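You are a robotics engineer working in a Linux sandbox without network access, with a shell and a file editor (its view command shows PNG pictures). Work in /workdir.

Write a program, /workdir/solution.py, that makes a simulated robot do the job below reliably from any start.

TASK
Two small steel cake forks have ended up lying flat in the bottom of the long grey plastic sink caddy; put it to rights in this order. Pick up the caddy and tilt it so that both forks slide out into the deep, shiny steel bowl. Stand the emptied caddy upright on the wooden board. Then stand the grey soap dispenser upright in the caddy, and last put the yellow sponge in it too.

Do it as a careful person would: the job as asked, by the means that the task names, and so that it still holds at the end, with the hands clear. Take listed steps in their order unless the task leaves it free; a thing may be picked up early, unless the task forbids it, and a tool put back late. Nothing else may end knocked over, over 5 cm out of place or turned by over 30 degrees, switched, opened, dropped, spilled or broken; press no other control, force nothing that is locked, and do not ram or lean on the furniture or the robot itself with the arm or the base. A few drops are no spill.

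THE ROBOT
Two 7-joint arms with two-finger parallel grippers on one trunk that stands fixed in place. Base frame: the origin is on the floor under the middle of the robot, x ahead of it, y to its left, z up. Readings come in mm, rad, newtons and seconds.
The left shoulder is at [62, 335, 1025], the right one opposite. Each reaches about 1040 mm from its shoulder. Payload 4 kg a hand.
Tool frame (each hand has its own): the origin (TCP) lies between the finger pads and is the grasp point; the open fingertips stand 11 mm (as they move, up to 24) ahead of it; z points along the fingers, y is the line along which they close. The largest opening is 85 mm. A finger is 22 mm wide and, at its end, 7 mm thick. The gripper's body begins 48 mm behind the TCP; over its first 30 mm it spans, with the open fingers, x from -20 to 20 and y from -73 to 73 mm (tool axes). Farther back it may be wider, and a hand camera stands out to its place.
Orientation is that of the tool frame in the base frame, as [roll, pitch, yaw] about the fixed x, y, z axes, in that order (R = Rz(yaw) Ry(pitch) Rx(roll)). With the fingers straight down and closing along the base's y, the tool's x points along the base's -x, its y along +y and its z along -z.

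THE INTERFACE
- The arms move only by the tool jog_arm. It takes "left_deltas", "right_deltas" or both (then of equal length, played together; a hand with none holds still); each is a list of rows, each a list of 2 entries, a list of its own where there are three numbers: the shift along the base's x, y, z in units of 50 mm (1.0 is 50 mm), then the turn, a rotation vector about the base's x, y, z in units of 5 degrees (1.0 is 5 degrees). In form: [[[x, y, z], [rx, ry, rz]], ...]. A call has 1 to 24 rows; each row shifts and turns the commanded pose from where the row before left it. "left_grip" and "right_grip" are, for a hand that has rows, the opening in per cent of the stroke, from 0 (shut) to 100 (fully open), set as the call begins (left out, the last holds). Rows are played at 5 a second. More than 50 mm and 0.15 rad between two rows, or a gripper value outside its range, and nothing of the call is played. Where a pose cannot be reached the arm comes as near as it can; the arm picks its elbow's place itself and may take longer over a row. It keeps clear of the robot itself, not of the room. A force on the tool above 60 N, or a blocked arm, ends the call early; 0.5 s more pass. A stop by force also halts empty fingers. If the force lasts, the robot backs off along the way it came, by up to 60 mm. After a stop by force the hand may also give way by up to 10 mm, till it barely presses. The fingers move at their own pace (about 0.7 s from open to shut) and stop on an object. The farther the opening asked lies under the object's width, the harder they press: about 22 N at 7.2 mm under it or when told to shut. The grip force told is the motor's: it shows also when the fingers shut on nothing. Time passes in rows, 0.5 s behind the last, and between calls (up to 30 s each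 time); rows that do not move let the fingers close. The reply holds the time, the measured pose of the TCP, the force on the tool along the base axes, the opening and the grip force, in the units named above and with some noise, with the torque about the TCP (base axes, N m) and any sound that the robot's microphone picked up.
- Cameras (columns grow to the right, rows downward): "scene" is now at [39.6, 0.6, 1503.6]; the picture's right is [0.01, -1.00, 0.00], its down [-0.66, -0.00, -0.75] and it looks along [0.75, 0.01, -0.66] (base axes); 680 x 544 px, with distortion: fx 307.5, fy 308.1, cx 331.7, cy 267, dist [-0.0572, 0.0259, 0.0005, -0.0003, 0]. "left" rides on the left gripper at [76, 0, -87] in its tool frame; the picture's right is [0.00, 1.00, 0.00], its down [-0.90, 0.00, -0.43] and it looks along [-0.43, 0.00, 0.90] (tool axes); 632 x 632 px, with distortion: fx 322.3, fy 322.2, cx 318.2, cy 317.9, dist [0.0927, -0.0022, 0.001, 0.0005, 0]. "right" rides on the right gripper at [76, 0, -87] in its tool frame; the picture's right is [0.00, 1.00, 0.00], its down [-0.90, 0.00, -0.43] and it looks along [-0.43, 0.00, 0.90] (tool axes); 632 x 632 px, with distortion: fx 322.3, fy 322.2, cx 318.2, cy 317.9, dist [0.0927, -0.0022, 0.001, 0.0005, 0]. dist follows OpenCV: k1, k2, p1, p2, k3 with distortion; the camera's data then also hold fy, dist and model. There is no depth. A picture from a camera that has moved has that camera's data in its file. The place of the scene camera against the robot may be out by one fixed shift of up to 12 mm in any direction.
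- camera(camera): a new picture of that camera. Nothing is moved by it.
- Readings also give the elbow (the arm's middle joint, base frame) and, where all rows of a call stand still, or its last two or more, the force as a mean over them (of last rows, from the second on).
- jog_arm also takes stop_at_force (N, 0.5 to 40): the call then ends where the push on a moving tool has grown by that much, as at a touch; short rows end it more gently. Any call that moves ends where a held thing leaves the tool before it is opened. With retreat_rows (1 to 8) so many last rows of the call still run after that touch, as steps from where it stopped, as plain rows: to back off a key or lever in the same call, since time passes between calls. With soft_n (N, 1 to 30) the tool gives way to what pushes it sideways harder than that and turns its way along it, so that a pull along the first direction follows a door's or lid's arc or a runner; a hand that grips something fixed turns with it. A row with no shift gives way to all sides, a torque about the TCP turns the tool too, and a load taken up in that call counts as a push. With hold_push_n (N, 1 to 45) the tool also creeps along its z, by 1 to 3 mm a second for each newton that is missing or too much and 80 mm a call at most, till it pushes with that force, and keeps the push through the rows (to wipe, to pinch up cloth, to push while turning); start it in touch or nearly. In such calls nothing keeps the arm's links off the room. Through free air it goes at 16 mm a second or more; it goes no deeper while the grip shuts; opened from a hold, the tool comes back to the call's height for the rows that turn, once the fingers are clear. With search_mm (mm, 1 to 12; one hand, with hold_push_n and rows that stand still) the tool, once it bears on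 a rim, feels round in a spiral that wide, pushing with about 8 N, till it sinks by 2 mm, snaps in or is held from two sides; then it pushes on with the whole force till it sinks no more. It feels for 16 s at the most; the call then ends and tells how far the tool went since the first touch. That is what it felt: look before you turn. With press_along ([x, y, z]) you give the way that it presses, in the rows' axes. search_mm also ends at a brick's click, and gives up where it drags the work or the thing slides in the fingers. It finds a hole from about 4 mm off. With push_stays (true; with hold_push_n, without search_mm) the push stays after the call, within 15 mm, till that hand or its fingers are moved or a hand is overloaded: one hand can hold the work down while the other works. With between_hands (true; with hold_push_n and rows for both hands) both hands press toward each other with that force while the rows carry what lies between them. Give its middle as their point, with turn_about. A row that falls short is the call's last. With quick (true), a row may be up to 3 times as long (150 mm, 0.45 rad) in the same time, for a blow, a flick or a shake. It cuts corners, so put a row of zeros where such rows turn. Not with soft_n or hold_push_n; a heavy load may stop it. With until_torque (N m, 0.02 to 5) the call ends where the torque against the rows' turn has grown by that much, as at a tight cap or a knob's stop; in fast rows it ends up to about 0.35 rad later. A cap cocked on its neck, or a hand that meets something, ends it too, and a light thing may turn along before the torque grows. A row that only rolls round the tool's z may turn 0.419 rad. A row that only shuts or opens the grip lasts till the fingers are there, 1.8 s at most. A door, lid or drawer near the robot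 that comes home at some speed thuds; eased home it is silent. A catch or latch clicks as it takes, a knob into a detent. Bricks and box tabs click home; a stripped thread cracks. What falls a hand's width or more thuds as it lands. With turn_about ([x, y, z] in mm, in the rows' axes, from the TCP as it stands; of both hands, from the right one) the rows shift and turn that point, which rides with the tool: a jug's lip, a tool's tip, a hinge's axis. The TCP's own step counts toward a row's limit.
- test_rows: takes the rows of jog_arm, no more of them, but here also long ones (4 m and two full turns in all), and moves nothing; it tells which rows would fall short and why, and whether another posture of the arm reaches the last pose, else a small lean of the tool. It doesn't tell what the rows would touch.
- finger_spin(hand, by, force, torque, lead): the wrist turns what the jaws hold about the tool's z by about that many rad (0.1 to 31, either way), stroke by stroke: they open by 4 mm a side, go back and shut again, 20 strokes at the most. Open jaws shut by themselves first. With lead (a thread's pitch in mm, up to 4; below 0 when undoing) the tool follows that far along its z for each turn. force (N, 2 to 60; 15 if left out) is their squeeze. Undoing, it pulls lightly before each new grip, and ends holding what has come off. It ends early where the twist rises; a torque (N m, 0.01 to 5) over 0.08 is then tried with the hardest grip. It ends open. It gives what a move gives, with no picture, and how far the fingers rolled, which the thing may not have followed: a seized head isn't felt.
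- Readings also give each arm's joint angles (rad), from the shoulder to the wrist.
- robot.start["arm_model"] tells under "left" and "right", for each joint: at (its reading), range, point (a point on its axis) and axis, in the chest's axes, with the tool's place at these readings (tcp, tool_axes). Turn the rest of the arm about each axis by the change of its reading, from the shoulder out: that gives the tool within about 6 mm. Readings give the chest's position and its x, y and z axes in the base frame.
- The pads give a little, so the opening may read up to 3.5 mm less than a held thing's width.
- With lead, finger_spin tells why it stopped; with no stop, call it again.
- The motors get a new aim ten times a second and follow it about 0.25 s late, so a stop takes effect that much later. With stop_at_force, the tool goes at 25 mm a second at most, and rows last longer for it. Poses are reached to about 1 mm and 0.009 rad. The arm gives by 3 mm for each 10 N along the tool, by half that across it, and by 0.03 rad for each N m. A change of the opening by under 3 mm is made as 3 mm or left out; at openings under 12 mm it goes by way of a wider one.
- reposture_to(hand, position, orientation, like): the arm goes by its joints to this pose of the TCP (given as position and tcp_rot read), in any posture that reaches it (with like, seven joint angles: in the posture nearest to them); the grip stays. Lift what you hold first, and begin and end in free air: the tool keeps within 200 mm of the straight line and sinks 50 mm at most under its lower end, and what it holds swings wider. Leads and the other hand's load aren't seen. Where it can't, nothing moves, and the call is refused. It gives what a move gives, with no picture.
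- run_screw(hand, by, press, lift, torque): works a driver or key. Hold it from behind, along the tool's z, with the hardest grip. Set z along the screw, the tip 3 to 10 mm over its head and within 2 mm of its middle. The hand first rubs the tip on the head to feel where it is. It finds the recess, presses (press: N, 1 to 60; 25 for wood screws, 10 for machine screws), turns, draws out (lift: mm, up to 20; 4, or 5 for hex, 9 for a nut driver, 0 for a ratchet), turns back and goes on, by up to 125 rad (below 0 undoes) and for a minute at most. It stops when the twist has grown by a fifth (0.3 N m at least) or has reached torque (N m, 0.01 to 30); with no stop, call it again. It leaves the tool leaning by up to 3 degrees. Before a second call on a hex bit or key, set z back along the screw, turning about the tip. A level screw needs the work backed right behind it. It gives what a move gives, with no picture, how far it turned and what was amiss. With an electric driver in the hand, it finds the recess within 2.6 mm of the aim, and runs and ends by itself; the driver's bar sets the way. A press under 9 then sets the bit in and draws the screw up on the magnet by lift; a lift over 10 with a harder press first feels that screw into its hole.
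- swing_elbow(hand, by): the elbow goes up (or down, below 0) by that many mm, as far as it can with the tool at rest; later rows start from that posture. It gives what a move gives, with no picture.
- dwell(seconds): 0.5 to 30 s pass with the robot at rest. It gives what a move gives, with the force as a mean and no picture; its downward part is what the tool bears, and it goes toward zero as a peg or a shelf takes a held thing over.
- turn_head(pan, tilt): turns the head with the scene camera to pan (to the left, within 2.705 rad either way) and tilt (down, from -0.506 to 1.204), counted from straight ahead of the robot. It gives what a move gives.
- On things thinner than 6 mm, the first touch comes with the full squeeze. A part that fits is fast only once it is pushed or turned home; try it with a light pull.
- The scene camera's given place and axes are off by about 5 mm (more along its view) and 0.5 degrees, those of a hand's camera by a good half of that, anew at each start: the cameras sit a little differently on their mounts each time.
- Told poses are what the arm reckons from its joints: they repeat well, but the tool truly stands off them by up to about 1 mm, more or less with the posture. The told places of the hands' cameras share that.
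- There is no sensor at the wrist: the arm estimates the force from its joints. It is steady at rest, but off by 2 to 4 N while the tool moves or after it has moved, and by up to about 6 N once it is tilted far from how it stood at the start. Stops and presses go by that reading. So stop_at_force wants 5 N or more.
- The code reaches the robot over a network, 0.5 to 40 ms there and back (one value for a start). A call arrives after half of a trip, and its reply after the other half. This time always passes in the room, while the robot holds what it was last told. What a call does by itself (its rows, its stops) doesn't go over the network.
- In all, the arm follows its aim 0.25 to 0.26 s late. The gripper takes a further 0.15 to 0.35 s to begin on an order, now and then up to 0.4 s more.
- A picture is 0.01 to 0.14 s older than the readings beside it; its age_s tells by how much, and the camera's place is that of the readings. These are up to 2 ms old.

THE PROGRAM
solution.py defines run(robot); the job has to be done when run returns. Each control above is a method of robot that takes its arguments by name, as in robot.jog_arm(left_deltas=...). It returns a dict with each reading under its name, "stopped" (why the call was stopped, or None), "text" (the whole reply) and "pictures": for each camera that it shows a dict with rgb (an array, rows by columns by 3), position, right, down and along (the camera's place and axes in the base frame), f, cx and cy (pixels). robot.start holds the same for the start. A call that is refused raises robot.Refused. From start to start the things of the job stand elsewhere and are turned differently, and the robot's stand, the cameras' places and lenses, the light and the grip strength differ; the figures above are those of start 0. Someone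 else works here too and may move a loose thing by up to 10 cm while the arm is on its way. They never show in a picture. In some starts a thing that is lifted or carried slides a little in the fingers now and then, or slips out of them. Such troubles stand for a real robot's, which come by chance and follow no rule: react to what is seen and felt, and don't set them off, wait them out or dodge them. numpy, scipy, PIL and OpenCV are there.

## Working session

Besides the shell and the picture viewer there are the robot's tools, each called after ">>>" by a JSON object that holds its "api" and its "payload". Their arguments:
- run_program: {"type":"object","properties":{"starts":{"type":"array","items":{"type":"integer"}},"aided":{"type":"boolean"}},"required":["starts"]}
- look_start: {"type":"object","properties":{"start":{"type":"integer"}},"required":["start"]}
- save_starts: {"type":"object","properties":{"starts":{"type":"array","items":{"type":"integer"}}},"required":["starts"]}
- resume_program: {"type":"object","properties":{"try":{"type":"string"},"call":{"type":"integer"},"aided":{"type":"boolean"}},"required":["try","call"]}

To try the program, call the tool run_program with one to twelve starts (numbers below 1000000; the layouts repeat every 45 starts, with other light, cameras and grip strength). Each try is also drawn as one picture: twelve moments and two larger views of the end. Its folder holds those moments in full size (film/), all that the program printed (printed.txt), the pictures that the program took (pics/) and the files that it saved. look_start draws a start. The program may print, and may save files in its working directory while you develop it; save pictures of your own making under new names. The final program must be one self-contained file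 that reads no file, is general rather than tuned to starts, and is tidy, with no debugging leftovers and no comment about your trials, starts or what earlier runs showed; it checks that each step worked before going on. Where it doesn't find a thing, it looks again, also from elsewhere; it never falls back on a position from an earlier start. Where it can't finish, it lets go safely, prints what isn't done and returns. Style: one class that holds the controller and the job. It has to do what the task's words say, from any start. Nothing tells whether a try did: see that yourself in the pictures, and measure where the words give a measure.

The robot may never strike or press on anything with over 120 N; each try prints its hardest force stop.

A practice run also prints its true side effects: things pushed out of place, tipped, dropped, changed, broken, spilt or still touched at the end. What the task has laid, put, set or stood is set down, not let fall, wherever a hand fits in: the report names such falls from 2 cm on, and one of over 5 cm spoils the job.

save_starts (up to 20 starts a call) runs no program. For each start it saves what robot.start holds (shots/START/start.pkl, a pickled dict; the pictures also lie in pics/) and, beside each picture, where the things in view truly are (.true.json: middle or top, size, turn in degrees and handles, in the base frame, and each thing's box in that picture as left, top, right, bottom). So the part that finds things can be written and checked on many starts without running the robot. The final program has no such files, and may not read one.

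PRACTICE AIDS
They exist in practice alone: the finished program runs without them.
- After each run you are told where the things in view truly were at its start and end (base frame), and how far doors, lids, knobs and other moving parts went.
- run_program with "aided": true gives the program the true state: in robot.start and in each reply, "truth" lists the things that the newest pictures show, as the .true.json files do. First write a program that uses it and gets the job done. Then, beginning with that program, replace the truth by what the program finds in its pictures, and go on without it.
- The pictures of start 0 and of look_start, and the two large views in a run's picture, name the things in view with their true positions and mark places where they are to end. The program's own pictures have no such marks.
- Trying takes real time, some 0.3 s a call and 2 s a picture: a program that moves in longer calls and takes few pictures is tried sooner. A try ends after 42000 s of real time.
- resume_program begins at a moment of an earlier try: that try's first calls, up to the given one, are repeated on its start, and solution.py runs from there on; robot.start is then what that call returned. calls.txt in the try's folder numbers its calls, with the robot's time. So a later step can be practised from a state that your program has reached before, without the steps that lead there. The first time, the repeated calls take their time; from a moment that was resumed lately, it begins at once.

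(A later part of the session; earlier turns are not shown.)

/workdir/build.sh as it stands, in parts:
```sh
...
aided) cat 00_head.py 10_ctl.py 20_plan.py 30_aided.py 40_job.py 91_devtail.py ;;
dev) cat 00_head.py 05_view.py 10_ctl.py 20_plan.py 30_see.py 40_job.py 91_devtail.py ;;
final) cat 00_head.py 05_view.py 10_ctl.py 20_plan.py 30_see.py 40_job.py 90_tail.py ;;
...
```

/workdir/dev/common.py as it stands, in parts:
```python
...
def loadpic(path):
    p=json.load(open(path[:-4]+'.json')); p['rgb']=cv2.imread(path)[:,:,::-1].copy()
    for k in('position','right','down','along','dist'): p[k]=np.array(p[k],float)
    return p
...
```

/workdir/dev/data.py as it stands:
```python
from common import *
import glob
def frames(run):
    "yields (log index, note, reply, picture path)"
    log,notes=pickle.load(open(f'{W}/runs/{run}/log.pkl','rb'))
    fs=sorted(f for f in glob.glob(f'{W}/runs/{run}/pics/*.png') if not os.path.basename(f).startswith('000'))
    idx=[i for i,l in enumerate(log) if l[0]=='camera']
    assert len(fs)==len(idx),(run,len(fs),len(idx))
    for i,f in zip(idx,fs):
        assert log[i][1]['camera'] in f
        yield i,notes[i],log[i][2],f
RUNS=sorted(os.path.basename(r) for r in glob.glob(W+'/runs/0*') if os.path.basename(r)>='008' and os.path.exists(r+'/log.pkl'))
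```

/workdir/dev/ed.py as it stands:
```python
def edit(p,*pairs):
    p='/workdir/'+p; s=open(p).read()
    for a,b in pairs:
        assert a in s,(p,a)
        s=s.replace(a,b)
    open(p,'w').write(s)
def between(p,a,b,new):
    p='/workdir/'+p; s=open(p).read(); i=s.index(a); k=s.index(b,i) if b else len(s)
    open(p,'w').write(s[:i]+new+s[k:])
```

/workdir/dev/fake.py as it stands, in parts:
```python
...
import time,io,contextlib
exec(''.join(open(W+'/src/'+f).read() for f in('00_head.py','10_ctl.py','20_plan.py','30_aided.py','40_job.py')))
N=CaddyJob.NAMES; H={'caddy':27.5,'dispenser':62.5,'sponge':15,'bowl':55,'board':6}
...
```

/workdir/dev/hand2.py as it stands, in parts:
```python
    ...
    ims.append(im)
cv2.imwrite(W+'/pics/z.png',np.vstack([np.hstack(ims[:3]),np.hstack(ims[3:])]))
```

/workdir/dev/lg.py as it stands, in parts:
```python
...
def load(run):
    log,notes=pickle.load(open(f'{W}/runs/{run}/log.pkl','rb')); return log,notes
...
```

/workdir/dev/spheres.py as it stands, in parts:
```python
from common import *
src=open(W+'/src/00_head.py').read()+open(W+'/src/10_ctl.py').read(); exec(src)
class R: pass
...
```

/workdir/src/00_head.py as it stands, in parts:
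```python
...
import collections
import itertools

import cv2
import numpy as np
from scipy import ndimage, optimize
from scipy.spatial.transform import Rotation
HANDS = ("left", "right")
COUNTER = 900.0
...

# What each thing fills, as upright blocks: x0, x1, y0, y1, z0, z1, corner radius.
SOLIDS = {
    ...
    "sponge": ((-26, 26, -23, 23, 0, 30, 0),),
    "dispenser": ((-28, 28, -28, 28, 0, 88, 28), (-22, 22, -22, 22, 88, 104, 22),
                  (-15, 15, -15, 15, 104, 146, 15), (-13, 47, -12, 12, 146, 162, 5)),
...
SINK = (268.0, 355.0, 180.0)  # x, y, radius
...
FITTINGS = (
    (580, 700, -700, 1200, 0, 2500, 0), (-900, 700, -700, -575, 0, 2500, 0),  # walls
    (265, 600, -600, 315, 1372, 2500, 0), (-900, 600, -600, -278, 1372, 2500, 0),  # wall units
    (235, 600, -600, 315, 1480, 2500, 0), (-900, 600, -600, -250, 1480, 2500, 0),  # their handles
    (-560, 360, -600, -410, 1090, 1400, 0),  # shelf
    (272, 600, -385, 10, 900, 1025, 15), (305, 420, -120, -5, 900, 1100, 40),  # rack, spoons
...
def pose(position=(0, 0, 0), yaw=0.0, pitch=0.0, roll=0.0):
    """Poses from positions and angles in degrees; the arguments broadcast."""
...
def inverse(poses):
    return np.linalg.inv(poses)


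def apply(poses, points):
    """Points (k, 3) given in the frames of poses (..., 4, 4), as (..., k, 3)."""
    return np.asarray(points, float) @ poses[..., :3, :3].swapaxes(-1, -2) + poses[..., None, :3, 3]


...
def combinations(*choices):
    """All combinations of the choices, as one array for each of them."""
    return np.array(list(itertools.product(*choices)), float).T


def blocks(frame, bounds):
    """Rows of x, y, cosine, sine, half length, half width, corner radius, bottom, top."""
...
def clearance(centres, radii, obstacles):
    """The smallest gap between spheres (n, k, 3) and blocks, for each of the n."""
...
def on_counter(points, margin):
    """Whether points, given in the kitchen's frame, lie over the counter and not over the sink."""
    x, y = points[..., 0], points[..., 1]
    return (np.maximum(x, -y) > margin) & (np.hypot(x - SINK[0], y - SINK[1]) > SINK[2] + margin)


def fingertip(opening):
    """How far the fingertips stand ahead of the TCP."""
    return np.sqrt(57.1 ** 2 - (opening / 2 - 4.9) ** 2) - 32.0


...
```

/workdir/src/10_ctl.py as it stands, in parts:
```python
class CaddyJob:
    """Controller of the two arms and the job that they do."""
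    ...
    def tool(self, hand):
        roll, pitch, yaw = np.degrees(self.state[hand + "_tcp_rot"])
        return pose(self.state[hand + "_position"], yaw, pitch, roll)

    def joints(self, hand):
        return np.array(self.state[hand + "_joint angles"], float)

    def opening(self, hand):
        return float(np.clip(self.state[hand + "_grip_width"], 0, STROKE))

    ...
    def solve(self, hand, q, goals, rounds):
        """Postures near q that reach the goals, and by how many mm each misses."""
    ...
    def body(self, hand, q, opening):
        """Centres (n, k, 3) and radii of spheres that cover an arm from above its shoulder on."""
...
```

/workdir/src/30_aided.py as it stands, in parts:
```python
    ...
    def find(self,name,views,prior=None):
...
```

```bash
cd /workdir && cat > src/05_view.py <<'E'


# ------------------------------------------------------------------------------------ pictures

def ring(length, width, corner, z, x=0.0):
    """Points round a level rectangle with rounded corners."""
    quarter, step = combinations(range(4), range(5))
    angle, middle = np.radians(90 * quarter + 22.5 * step), np.radians(90 * quarter + 45)
    return np.c_[x + np.sign(np.cos(middle)) * (length / 2 - corner) + corner * np.cos(angle),
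                 np.sign(np.sin(middle)) * (width / 2 - corner) + corner * np.sin(angle), 0 * angle + z]


def marks(a, b, faces, outward, look, spacing):
    """Marks along an edge: place, direction, its two faces, outward, length and how it looks."""
    length = np.linalg.norm(b - a)
    count = int(np.ceil(length / spacing - 1e-6))
    return [np.r_[a + (b - a) * (k + 0.5) / count, (b - a) / length, *faces, outward, length / count,
                  LOOKS[look]] for k in range(count)]


def hull_marks(hull, look, spacing):
    """Marks on a convex part's edges; they show where one of their two faces is turned away."""
    normals, rows = hull.equations[:, :3], []
    for face, corner in itertools.product(range(len(normals)), range(3)):
        other = hull.neighbors[face, corner]
        if other > face and normals[face] @ normals[other] < 0.9995:
            a, b = hull.points[np.delete(hull.simplices[face], corner)]
            rows += marks(a, b, normals[[face, other]], normals[face] + normals[other], look, spacing)
    return rows


def line_marks(points, look, spacing):
    """Marks on a level line that shows from all sides; its inner side is on its left."""
    up = np.array([0.0, 0.0, 1.0])
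    return [row for a, b in zip(points, points[1:])
            for row in marks(a, b, (up, -up), np.cross(b - a, up), look, spacing)]


def shape(parts, rims=(), spacing=20.0):
    """A thing as the cameras see it, from convex parts and rims that are each a look and rings."""
    hulls = [spatial.ConvexHull(np.concatenate([ring(*size) for size in rings])) for _, *rings in parts]
    rows = [row for hull, part in zip(hulls, parts) for row in hull_marks(hull, part[0], spacing)]
    rows += [row for look, size in rims for row in line_marks(ring(*size)[np.r_[0:20, 0]], look, spacing)]
    return np.array(rows), [hull.equations for hull in hulls]


def project(view, points):
    """Pixels of points; those that are behind the camera or far aside fall outside the picture."""
    x, y, z = np.moveaxis((points - view.frame[:3, 3]) @ view.frame[:3, :3], -1, 0)
    ahead = z > 0.5 * np.hypot(x, y) + 1
    x, y = x / np.where(ahead, z, 1e4), y / np.where(ahead, z, 1e4)
    k1, k2, p1, p2, k3 = view.distortion
    r2 = x * x + y * y
    scale = 1 + r2 * (k1 + r2 * (k2 + r2 * k3)) + 2 * (p1 * y + p2 * x)
    pixels = np.stack([x * scale + p2 * r2, y * scale + p1 * r2], -1) * view.focus + view.middle
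    return np.where(ahead[..., None], pixels, -9).astype(np.float32)


def sample(view, points):
    """Brightness, blueness, greenness and visibility at points, each shaped like the points."""
    pixels = project(view, points).reshape(-1, 2)
    padded = np.pad(pixels, ((0, -len(pixels) % 256 + 256), (0, 0))).reshape(-1, 256, 2)
    values = cv2.remap(view.layers, padded, None, cv2.INTER_LINEAR).reshape(-1, 4)[:len(pixels)]
    return values.T.reshape(4, *points.shape[:-1])


def make_view(picture, centres, radii):
    """A picture as layers of brightness and colour, blanked where spheres round the robot hide it."""
    frame = pose(picture["position"])
    frame[:3, :3] = np.transpose([picture["right"], picture["down"], picture["along"]])
    view = types.SimpleNamespace(frame=frame, distortion=np.array(picture["dist"], float), load=None,
                                 focus=(picture["f"], picture["fy"]), middle=(picture["cx"], picture["cy"]))
    height, width = picture["rgb"].shape[:2]
    grid = np.mgrid[1.5:height:4, 1.5:width:4][::-1]
    flat = cv2.undistortPoints(((grid.reshape(2, -1).T - view.middle) / view.focus)[:, None],
                               np.eye(3), view.distortion)[:, 0]
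    rays = np.c_[flat, np.ones(len(flat))] / np.sqrt(1 + (flat ** 2).sum(1, keepdims=True))
    centres = apply(inverse(frame), centres)
    tangent = (centres ** 2).sum(1) - radii ** 2
    hidden = (rays @ centres[tangent > 0].T > np.sqrt(tangent[tangent > 0])).any(1)
    hidden = cv2.dilate(hidden.reshape(grid.shape[1:]).astype(np.float32), np.ones((3, 3)))
    red, green, blue = np.moveaxis(np.log(cv2.GaussianBlur(picture["rgb"].astype(np.float32), (0, 0), 0.6) + 8), -1, 0)
    hues = cv2.GaussianBlur(np.dstack([blue - red, green - (red + blue) / 2]), (0, 0), 0.9)
    view.layers = np.dstack([(red + green + blue) / 3, hues, 1 - cv2.resize(hidden, (width, height))])
    return view


def outline(view, rows, places):
    """The marks that show for each of some places: the place's index, the mark's row and point,
    the outward direction across the line of sight, mm to a pixel, and the length in pixels."""
    eyes = apply(inverse(places), view.frame[None, :3, 3])[:, 0]
    first, second = (eyes @ rows[:, k:k + 3].T - (rows[:, :3] * rows[:, k:k + 3]).sum(1) for k in (6, 9))
    index, row = np.nonzero(first * second < 0)
    sight = eyes[index] - rows[row, :3]
    distance = np.linalg.norm(sight, axis=1)
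    outward = np.cross(rows[row, 3:6], sight) / distance[:, None]
    share = np.linalg.norm(outward, axis=1) + 1e-9
    outward *= (np.sign((outward * rows[row, 12:15]).sum(1)) / share)[:, None]
    turns = places[index, :3, :3]
    pixel = distance / view.focus[0]
    return (index, row, np.einsum("nij,nj->ni", turns, rows[row, :3]) + places[index, :3, 3],
            np.einsum("nij,nj->ni", turns, outward), pixel, rows[row, 15] * share / pixel)
E
cd dev && cat > vis.py <<'E'
from data import *
import types
from scipy import spatial
exec(''.join(open(W+'/src/'+f).read() for f in('00_head.py','05_view.py','10_ctl.py','20_plan.py','30_aided.py')))
LOOKS=collections.defaultdict(lambda:[0.],{'pump':[1.],'inner':[2.]})
SH={'caddy':shape([('grey',(186,72,12,0),(206,92,18,55))],[('inner',(192,78,12,55))]),
 'bowl':shape([('steel',(80,80,40,0),(147,147,73.5,111))],[('inner',(147,147,73.5,111))]),
 'board':shape([('wood',(190,145,1,0),(190,145,1,12))]),'sponge':shape([('y',(52,46,3,0),(52,46,3,30))],spacing=10),
 'dispenser':shape([('grey',(56,56,28,0),(56,56,28,80),(24,24,12,114),(24,24,12,125)),('pump',(55,20,3,148,17),(55,20,3,160,17))],spacing=14)}
def job(run):
    log,notes=pickle.load(open(f'{W}/runs/{run}/log.pkl','rb'))
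    class R: start=log[0][2]
    return CaddyJob(R)
def mkview(j,n,f):
    j.state=n['state']; B=[j.body(h,j.joints(h)[None],j.opening(h)) for h in HANDS]
    return make_view(loadpic(f),np.concatenate([b[0][0] for b in B]),np.concatenate([b[1] for b in B])+4)
def true_place(j,name,r):
    try: return j.find(name,[r])
    except GiveUp: return None
def show(v,f,items,crop=None,size=500):
    im=(255*(cv2.imread(f)/255.)**.7*(.6+.4*v.layers[...,3:])).astype(np.uint8); M=np.array([[1.,0,0],[0,1,0]])*size/680
    if crop is not None:
        u=project(v,crop[0][None])[0]; k=size/(crop[1]*v.focus[0]/np.linalg.norm(crop[0]-v.frame[:3,3])); k=max(k,size/640); M=np.array([[k,0,size/2-k*u[0]],[0,k,size/2-k*u[1]]])
    im=cv2.warpAffine(im,M,(size,size),flags=cv2.INTER_CUBIC)
    for rows,P,c in items:
        _,_,p,o,_,_=outline(v,rows,P[None])
        for u in project(v,p)@M[:,:2].T+M[:,2]: cv2.circle(im,tuple((u*8).astype(int).tolist()),10,c,-1,cv2.LINE_AA,3)
    cv2.putText(im,f.split('/')[-3][4:]+' '+f.split('/')[-1][:-4],(4,14),0,.45,(0,255,255))
    return im
def sheet(ims,cols):
    while len(ims)%cols: ims.append(ims[0]*0)
    cv2.imwrite(W+'/pics/z.png',np.vstack([np.hstack(ims[i:i+cols]) for i in range(0,len(ims),cols)]))
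E
cat > v1.py <<'E'
from vis import *
ims=[]
for run in ['009_start3','010_start34']:
    j=job(run); F=list(frames(run))
    for name,st in [('caddy','close_on'),('caddy','look_at'),('dispenser','close_on'),('bowl','look_at'),('caddy','overview'),('dispenser','overview')]:
        best=None
        for i,n,r,f in F:
            P=true_place(j,name,r)
            if P is None or n['stack'][0]!=st or n['held']: continue
            p=json.load(open(f[:-4]+'.json')); d=apply(P,[(0,0,40)])[0]-p['position']; c=np.linalg.norm(d)*(3-2*d@p['along']/np.linalg.norm(d))**3
            if best is None or c<best[0]: best=(c,n,f,P)
            if st=='close_on' and c<500: break
        c,n,f,P=best; v=mkview(j,n,f)
        ims.append(show(v,f,[(SH[name][0],P,(0,0,255))],(apply(P,[(0,0,60 if name!='caddy' else 30)])[0],280),380))
sheet(ims,4)
E
python3 v1.py
```

```text
(no output)
```

View /workdir/pics/z.png

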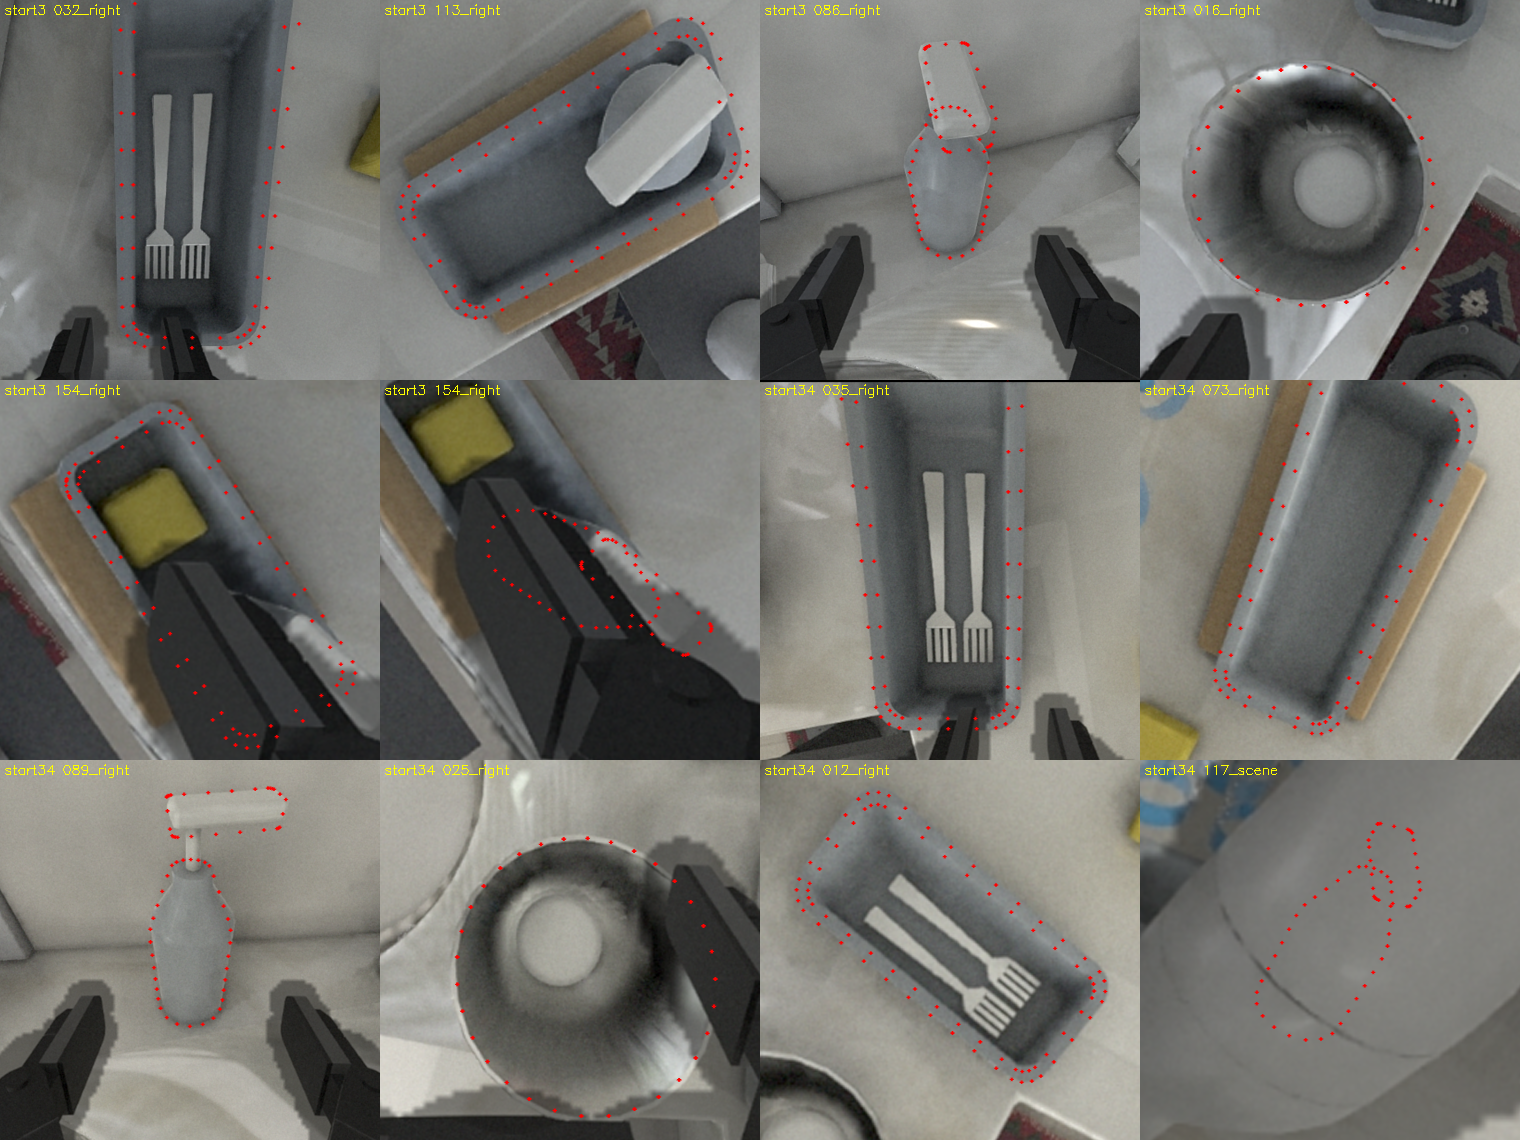

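```bash
cd /workdir/dev && export OMP_NUM_THREADS=1 && cat > v2.py <<'E'
from vis import *
D=collections.defaultdict(list); Wh=[]
grid=combinations(range(-600,581,20),range(-560,600,20),(900,)).T
grid=grid[on_counter(grid,15)]; grid=grid[clearance((grid+(0,0,5))[:,None],np.zeros(1),blocks(pose(),FITTINGS))>15]
for run in RUNS:
    j=job(run)
    for i,n,r,f in list(frames(run))[::2]:
        v=mkview(j,n,f); L,b,g,ok=sample(v,apply(n['room'],grid)); ok=ok>.99
        if ok.sum()<30: continue
        white=np.median(b[ok]),np.median(g[ok]); Wh.append((RUNS.index(run),('scene',*HANDS).index(n['camera']),*white,*np.percentile(b[ok],[10,90])-white[0],ok.sum()))
        v.layers[...,1:3]-=white
        for name in SH:
            P=true_place(j,name,r)
            if P is None or (n['held'] and n['held'][0]==name): continue
            rows=SH[name][0]; _,row,p,o,px,w=outline(v,rows,P[None])
            d=(5 if name!='x' else 3)*o
            A,B=sample(v,p-d),sample(v,p+d); k=(A[3]>.99)&(B[3]>.99)
            for kind in (0,1):
                m=k&(rows[row,16]==kind)
                if m.sum()>8: D[name,kind,n['camera']=='scene'].append(np.r_[np.median(A[:3,m],1),np.median((A-B)[:3,m],1),np.percentile((A-B)[1,m],[20,80])])
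np.set_printoptions(suppress=True,precision=2,linewidth=200)
for k in sorted(D):
    a=np.array(D[k]); print(k,len(a)); print(np.percentile(a,[8,50,92],axis=0))
Wh=np.array(Wh)
for r in range(0,len(RUNS),3):
    print([ (np.round(np.percentile(Wh[(Wh[:,0]==r)&(Wh[:,1]==c),2],[0,50,100]),2).tolist()) for c in range(3) if ((Wh[:,0]==r)&(Wh[:,1]==c)).any()])
print(np.percentile(Wh[:,4:6],[5,50,95],axis=0))
E
time python3 v2.py
```

```text
('board', 0, False) 357
[[ 4.07 -0.49 -0.   -0.36 -0.45  0.   -0.5  -0.34]
 [ 4.45 -0.28  0.02 -0.19 -0.23  0.02 -0.41 -0.02]
 [ 4.7   0.1   0.05 -0.03 -0.01  0.05 -0.17  0.03]]
('board', 0, True) 101
[[ 4.3  -0.43 -0.   -0.23 -0.35  0.   -0.41 -0.25]
 [ 4.55 -0.22  0.02 -0.15 -0.15  0.01 -0.3  -0.02]
 [ 4.71  0.06  0.05 -0.08 -0.01  0.04 -0.11  0.01]]
('bowl', 0, False) 210
[[ 4.4  -0.   -0.01 -0.19 -0.01 -0.01 -0.04  0.01]
 [ 4.77  0.02 -0.    0.06  0.01 -0.   -0.01  0.03]
 [ 4.94  0.03  0.    0.25  0.02  0.    0.    0.06]]
('bowl', 0, True) 99
[[ 4.56  0.01 -0.01 -0.07 -0.   -0.   -0.02  0.01]
 [ 4.71  0.02 -0.    0.    0.    0.   -0.01  0.03]
 [ 4.92  0.04  0.    0.17  0.01  0.   -0.    0.05]]
('caddy', 0, False) 293
[[ 4.21  0.01 -0.01 -0.2   0.05 -0.04 -0.    0.11]
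 [ 4.5   0.11 -0.01 -0.02  0.14 -0.01  0.1   0.3 ]
 [ 4.69  0.14 -0.    0.23  0.42 -0.    0.15  0.57]]
('caddy', 0, True) 76
[[ 4.16  0.01 -0.01 -0.17  0.04 -0.02 -0.01  0.07]
 [ 4.43  0.08 -0.   -0.08  0.07 -0.01  0.04  0.12]
 [ 4.62  0.11  0.    0.04  0.14 -0.    0.09  0.41]]
('dispenser', 0, False) 226
[[ 4.3   0.04 -0.01 -0.21 -0.02 -0.01 -0.06  0.01]
 [ 4.54  0.08 -0.01  0.03  0.04 -0.   -0.    0.07]
 [ 4.82  0.13  0.    0.35  0.08  0.    0.06  0.11]]
('dispenser', 0, True) 89
[[ 4.39  0.04 -0.01 -0.04  0.01 -0.01 -0.03  0.03]
 [ 4.57  0.07 -0.01 -0.    0.04 -0.    0.01  0.07]
 [ 4.81  0.11 -0.    0.17  0.07 -0.    0.04  0.12]]
('dispenser', 1, False) 158
[[ 4.56 -0.01 -0.01  0.02 -0.05 -0.01 -0.11  0.01]
 [ 4.96  0.02 -0.    0.18  0.01 -0.   -0.01  0.02]
 [ 5.17  0.04  0.    0.53  0.02  0.01  0.01  0.06]]
('dispenser', 1, True) 87
[[ 4.56 -0.   -0.   -0.   -0.03 -0.01 -0.19  0.  ]
 [ 4.83  0.01  0.    0.13  0.   -0.   -0.01  0.01]
 [ 5.13  0.08  0.    0.23  0.02  0.    0.    0.14]]
('sponge', 0, False) 354
[[ 4.03 -1.06  0.01 -0.4  -1.02  0.01 -1.06 -0.94]
 [ 4.43 -0.95  0.37 -0.18 -0.79  0.31 -0.94 -0.57]
 [ 4.64 -0.05  0.42  0.07 -0.02  0.4  -0.22  0.  ]]
('sponge', 0, True) 93
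[[ 4.22 -0.81  0.1  -0.24 -0.64  0.07 -0.77 -0.56]
 [ 4.42 -0.68  0.25 -0.15 -0.43  0.17 -0.59 -0.21]
 [ 4.68 -0.29  0.31 -0.08 -0.19  0.25 -0.37 -0.03]]
[[-0.14, -0.14, -0.13], [-0.2, -0.18, -0.16], [-0.16, -0.14, -0.14]]
[[-0.16, -0.15, -0.15], [-0.14, -0.13, -0.12], [-0.15, -0.14, -0.13]]
[[-0.12, -0.12, -0.12], [-0.14, -0.13, -0.13]]
[[-0.07, -0.07, -0.07], [-0.07, -0.06, -0.05], [-0.06, -0.05, -0.02]]
[[-0.1, -0.1, -0.09], [-0.09, -0.09, -0.09], [-0.12, -0.09, 0.02]]
[[-0.19, -0.18, -0.17], [-0.29, -0.28, -0.27], [-0.12, -0.12, 0.03]]
[[-0.19, -0.19, -0.19], [-0.09, -0.09, -0.04], [-0.15, -0.14, -0.11]]
[[-0.17, -0.17, -0.16], [-0.09, -0.08, -0.08], [-0.17, -0.16, -0.02]]
[[-0.49  0.02]
 [-0.04  0.06]
 [-0.02  0.15]]
real	0m21.280s
user	0m20.879s
sys	0m0.373s
```

```bash
cd /workdir && python3 - <<'E'
import sys; sys.path.insert(0,'dev')
from ed import *
edit('src/00_head.py',('import itertools\n','import itertools\nimport types\n'),('from scipy import ndimage, optimize','from scipy import spatial'),
('''# What each thing fills''','''# How edges look: the middle and half range of the blueness inside them, the same for the
# greenness, the step in each that counts as plain, and the weights of that step in hue, of a step
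# to brighter inside and of any step in brightness. The counter's own colour counts as neutral.
LOOKS = {
    "grey": (0.16, 0.15, 0.0, 0.12, 0.05, np.inf, 0.7, 0.0, 0.3),
    "wood": (-0.5, 0.38, 0.03, 0.15, -0.2, np.inf, 0.8, 0.0, 0.2),
    "yellow": (-0.95, 0.75, 0.4, 0.3, np.inf, 0.15, 0.85, 0.0, 0.15),
    "white": (0.02, 0.18, 0.0, 0.12, np.inf, np.inf, 0.0, 0.6, 0.3),
    "dark": (0.0, 9.0, 0.0, 9.0, np.inf, np.inf, 0.0, -1.0, 0.0),
    "any": (0.0, 9.0, 0.0, 9.0, np.inf, np.inf, 0.0, 0.0, 1.0),
}
# The convex parts of each thing: a look, then rings of length, width, corner radius, height (, x).
PARTS = {
    "board": (("wood", (190, 145, 1, 0), (190, 145, 1, 12)),),
    "caddy": (("grey", (186, 72, 12, 0), (206, 92, 18, 55)),),
    "bowl": (("any", (80, 80, 40, 0), (147, 147, 73.5, 111)),),
    "dispenser": (("grey", (56, 56, 28, 0), (56, 56, 28, 80), (24, 24, 12, 114), (24, 24, 12, 125)),
                  ("white", (55, 20, 3, 148, 17), (55, 20, 3, 160, 17))),
    "sponge": (("yellow", (52, 46, 3, 0), (52, 46, 3, 30)),),
}

# What each thing fills'''))
s=open('src/05_view.py').read()
i=s.index('def shape('); k=s.index('def project(')
s=s[:i]+'''def hull_of(rings):
    return spatial.ConvexHull(np.concatenate([ring(*size) for size in rings]))


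@functools.cache
def hulls_of(name):
    return [hull_of(rings) for _, *rings in PARTS[name]]


@functools.cache
def marks_of(name):
    """The marks by which a thing, the sink, or the sink with the counter's edge, is known."""
    if name in ("sink", "room"):
        turn = np.radians(np.arange(0, 361, 7.5))
        rows = line_marks(np.c_[SINK[0] + SINK[2] * np.cos(turn), SINK[1] + SINK[2] * np.sin(turn),
                                0 * turn + COUNTER], "any", 30)
        if name == "room":
            rows += line_marks(np.array([(0, 750, COUNTER), (0, 0, COUNTER), (-650, 0, COUNTER)]), "any", 25)
        return np.array(rows)
    rows = [row for hull, (look, *_) in zip(hulls_of(name), PARTS[name])
            for row in hull_marks(hull, look, 4 + np.ptp(hull.points) / 12)]
    if name == "bowl":
        rows += line_marks(ring(*PARTS[name][0][-1])[np.r_[0:20, 0]], "any", 15)
    return np.array(rows)


def placed(rows, place):
    """Marks as they lie when their thing stands at a place."""
    rows = rows.copy()
    rows[:, :15] = (rows[:, :15].reshape(-1, 5, 3) @ place[:3, :3].T).reshape(-1, 15)
    rows[:, :3] += place[:3, 3]
    return rows


'''+s[k:]
s=s[:s.index('def outline(')]+'''def hides(name, place, eye, points):
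    """Whether a thing stands between an eye and each point; one can look into the open caddy."""
    eye, ways = apply(inverse(place), [eye])[0], (points - eye) @ place[:3, :3]
    hidden = np.zeros(len(points), bool)
    for hull in hulls_of(name):
        planes = hull.equations
        rate = ways @ planes[:, :3].T + 1e-9
        meets = (2.0 - planes[:, :3] @ eye - planes[:, 3]) / rate
        entries = np.where(rate < 0, meets, -np.inf)
        entry, leave = entries.max(1), np.where(rate > 0, meets, np.inf).min(1)
        from_top = (planes[entries.argmax(1), 2] > 0.99) & (name == "caddy")
        hidden |= (0 < entry) & (entry < leave) & (np.where(from_top, leave, entry) < 0.99)
    return hidden


def outline(view, rows, places, others=()):
    """The marks that show at each of some places, unless one of the other things hides them."""
    eye = view.frame[:3, 3]
    eyes = apply(inverse(places), [eye])[:, 0]
    first, second = (eyes @ rows[:, k:k + 3].T - (rows[:, :3] * rows[:, k:k + 3]).sum(1) for k in (6, 9))
    index, row = np.nonzero(first * second < 0)
    rows, turns = rows[row], places[index, :3, :3]
    sight = eyes[index] - rows[:, :3]
    distance = np.linalg.norm(sight, axis=1)
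    outward = np.cross(rows[:, 3:6], sight) / distance[:, None]
    share = np.linalg.norm(outward, axis=1) + 1e-9
    outward *= (np.sign((outward * rows[:, 12:15]).sum(1)) / share)[:, None]
    points = np.einsum("nij,nj->ni", turns, rows[:, :3]) + places[index, :3, 3]
    clear = np.ones(len(points), bool)
    for name, place in others:
        clear &= ~hides(name, place, eye, points)
    return types.SimpleNamespace(
        index=index, points=points, outward=np.einsum("nij,nj->ni", turns, outward), clear=clear,
        pixel=distance / view.focus[0], length=rows[:, 15] * share, looks=rows[:, 16:].T)


def fits_colour(looks, blue, green):
    off = np.maximum(np.abs(blue - looks[0]) / looks[1], np.abs(green - looks[2]) / looks[3])
    return (3 - 3 * off).clip(0, 1)


def evidence(view, line, offsets, span):
    """How much the picture looks like the expected edge at offsets (k, s) outward of an outline's
    marks, comparing what lies span mm to either side; and whether it shows there at all."""
    span = np.maximum(span, 1.5 * line.pixel)[:, None]
    inside, outside = (sample(view, line.points[:, None] + line.outward[:, None] * (offsets + side)[..., None])
                       for side in (-span, span))
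    bright, blue, green, _ = inside - outside
    looks, step = line.looks[..., None], np.tanh(bright / 0.12)
    value = looks[6] * np.tanh(blue / looks[4] + green / looks[5]) + looks[7] * step + looks[8] * np.abs(step)
    shown = (np.minimum(inside[3], outside[3]) > 0.99) & line.clear[:, None]
    return value * fits_colour(looks, inside[1], inside[2]) * shown, shown


def agreement(views, rows, places, span, play=(0,), others=()):
    """How well the views bear out each of some places, from 0 to 1; edges may be off by play mm."""
    good, seen = np.zeros((2, len(places)))
    for view in views:
        line = outline(view, rows, places, (*others, *view.load))
        value, shown = evidence(view, line, np.array([play], float), span)
        weight = line.length / line.pixel.clip(1) * shown.all(1)
        good += np.bincount(line.index, weight * value.max(1), len(places))
        seen += np.bincount(line.index, weight + 0.1 * line.length / len(views), len(places))
    return good / (seen + 1e-9)


def refine(views, rows, start, pivot, freedom, reaches=(14, 10, 7, 5, 4, 3), others=()):
    """Moves a place till its outline lies on the edges in the views.

    freedom tells how far it is likely to be turned (rad) and shifted (mm) in the pivot's axes;
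    reaches tell how far, round by round, the edges are looked for.
    """
    place, state, freedom = start, np.zeros(6), np.array(freedom, float)
    steps = np.linspace(-1, 1, 15)
    for reach in reaches:
        stiffness, pull = np.eye(6), -state
        for view in views:
            line = outline(view, rows, place[None], (*others, *view.load))
            offsets = np.maximum(reach, 2.5 * line.pixel)[:, None] * steps
            value, shown = evidence(view, line, offsets, reach / 5)
            value = value * (1 - 0.3 * steps ** 2)
            share = np.exp(12 * value)
            miss = (share * offsets).sum(1) / share.sum(1)
            weight = value.max(1).clip(0) ** 2 * line.length / 20 / (line.pixel ** 2 + 0.5)
            weight *= shown[:, 3:-3].all(1) / (1 + (2 * miss / offsets[:, -1]) ** 2)
            points, outward = apply(inverse(pivot), line.points), line.outward @ pivot[:3, :3]
            slopes = np.c_[np.cross(points, outward), outward] * freedom
            stiffness += slopes.T @ (slopes * weight[:, None])
            pull = pull + slopes.T @ (weight * miss)
        state = state + np.linalg.solve(stiffness, pull)
        move = pose((state * freedom)[3:])
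        move[:3, :3] = Rotation.from_rotvec((state * freedom)[:3]).as_matrix()
        place = pivot @ move @ inverse(pivot) @ start
    return place


def distinct(points, scores, count, apart):
    """Indices of the best scores whose points lie at least some way apart."""
    scores, chosen = scores.copy(), []
    while len(chosen) < count and len(scores) and scores.max() > 0:
        chosen.append(scores.argmax())
        scores[np.linalg.norm(points - points[chosen[-1]], axis=1) < apart] = 0
    return chosen
'''
s=s.replace('load=None,','load=(),')
open('src/05_view.py','w').write(s)
edit('src/00_head.py',('import itertools\n','import functools\nimport itertools\n'))
E
cd dev && python3 - <<'E'
s=open('vis.py').read()
i=s.index('LOOKS='); k=s.index('def job(')
s=s[:i]+s[k:]
s=s.replace("        _,_,p,o,_,_=outline(v,rows,P[None])\n","        p=outline(v,rows,P[None]).points\n")
open('vis.py','w').write(s)
E
cat > v3.py <<'E'
# fingers as the hand cameras see them
from vis import *
ims=[]
def finger_marks(w,x=22,t=7,dz=0,dy=0,L=37):
    tip=fingertip(w)+dz
    return np.concatenate([placed(np.array(hull_marks(hull_of([(x,t,.5,tip-L),(x,t,.5,tip)]),'dark',4)),pose((0,s*(w/2+t/2+dy),0))) for s in(-1,1)])
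if __name__=='__main__':
  for run in ['009_start3','010_start34']:
    j=job(run); i,n,r,f=[x for x in frames(run) if x[1]['camera']=='right'][0]; j.state=n['state']
    v=make_view(loadpic(f),np.zeros((0,3)),np.zeros(0)); T=j.tool('right')
    for s in(-1,1): ims.append(show(v,f,[(finger_marks(85),T,(0,0,255))],(apply(T,[(0,s*46,-5)])[0],70),600))
  sheet(ims,2)
E
python3 v3.py
```

```text
(no output)
```

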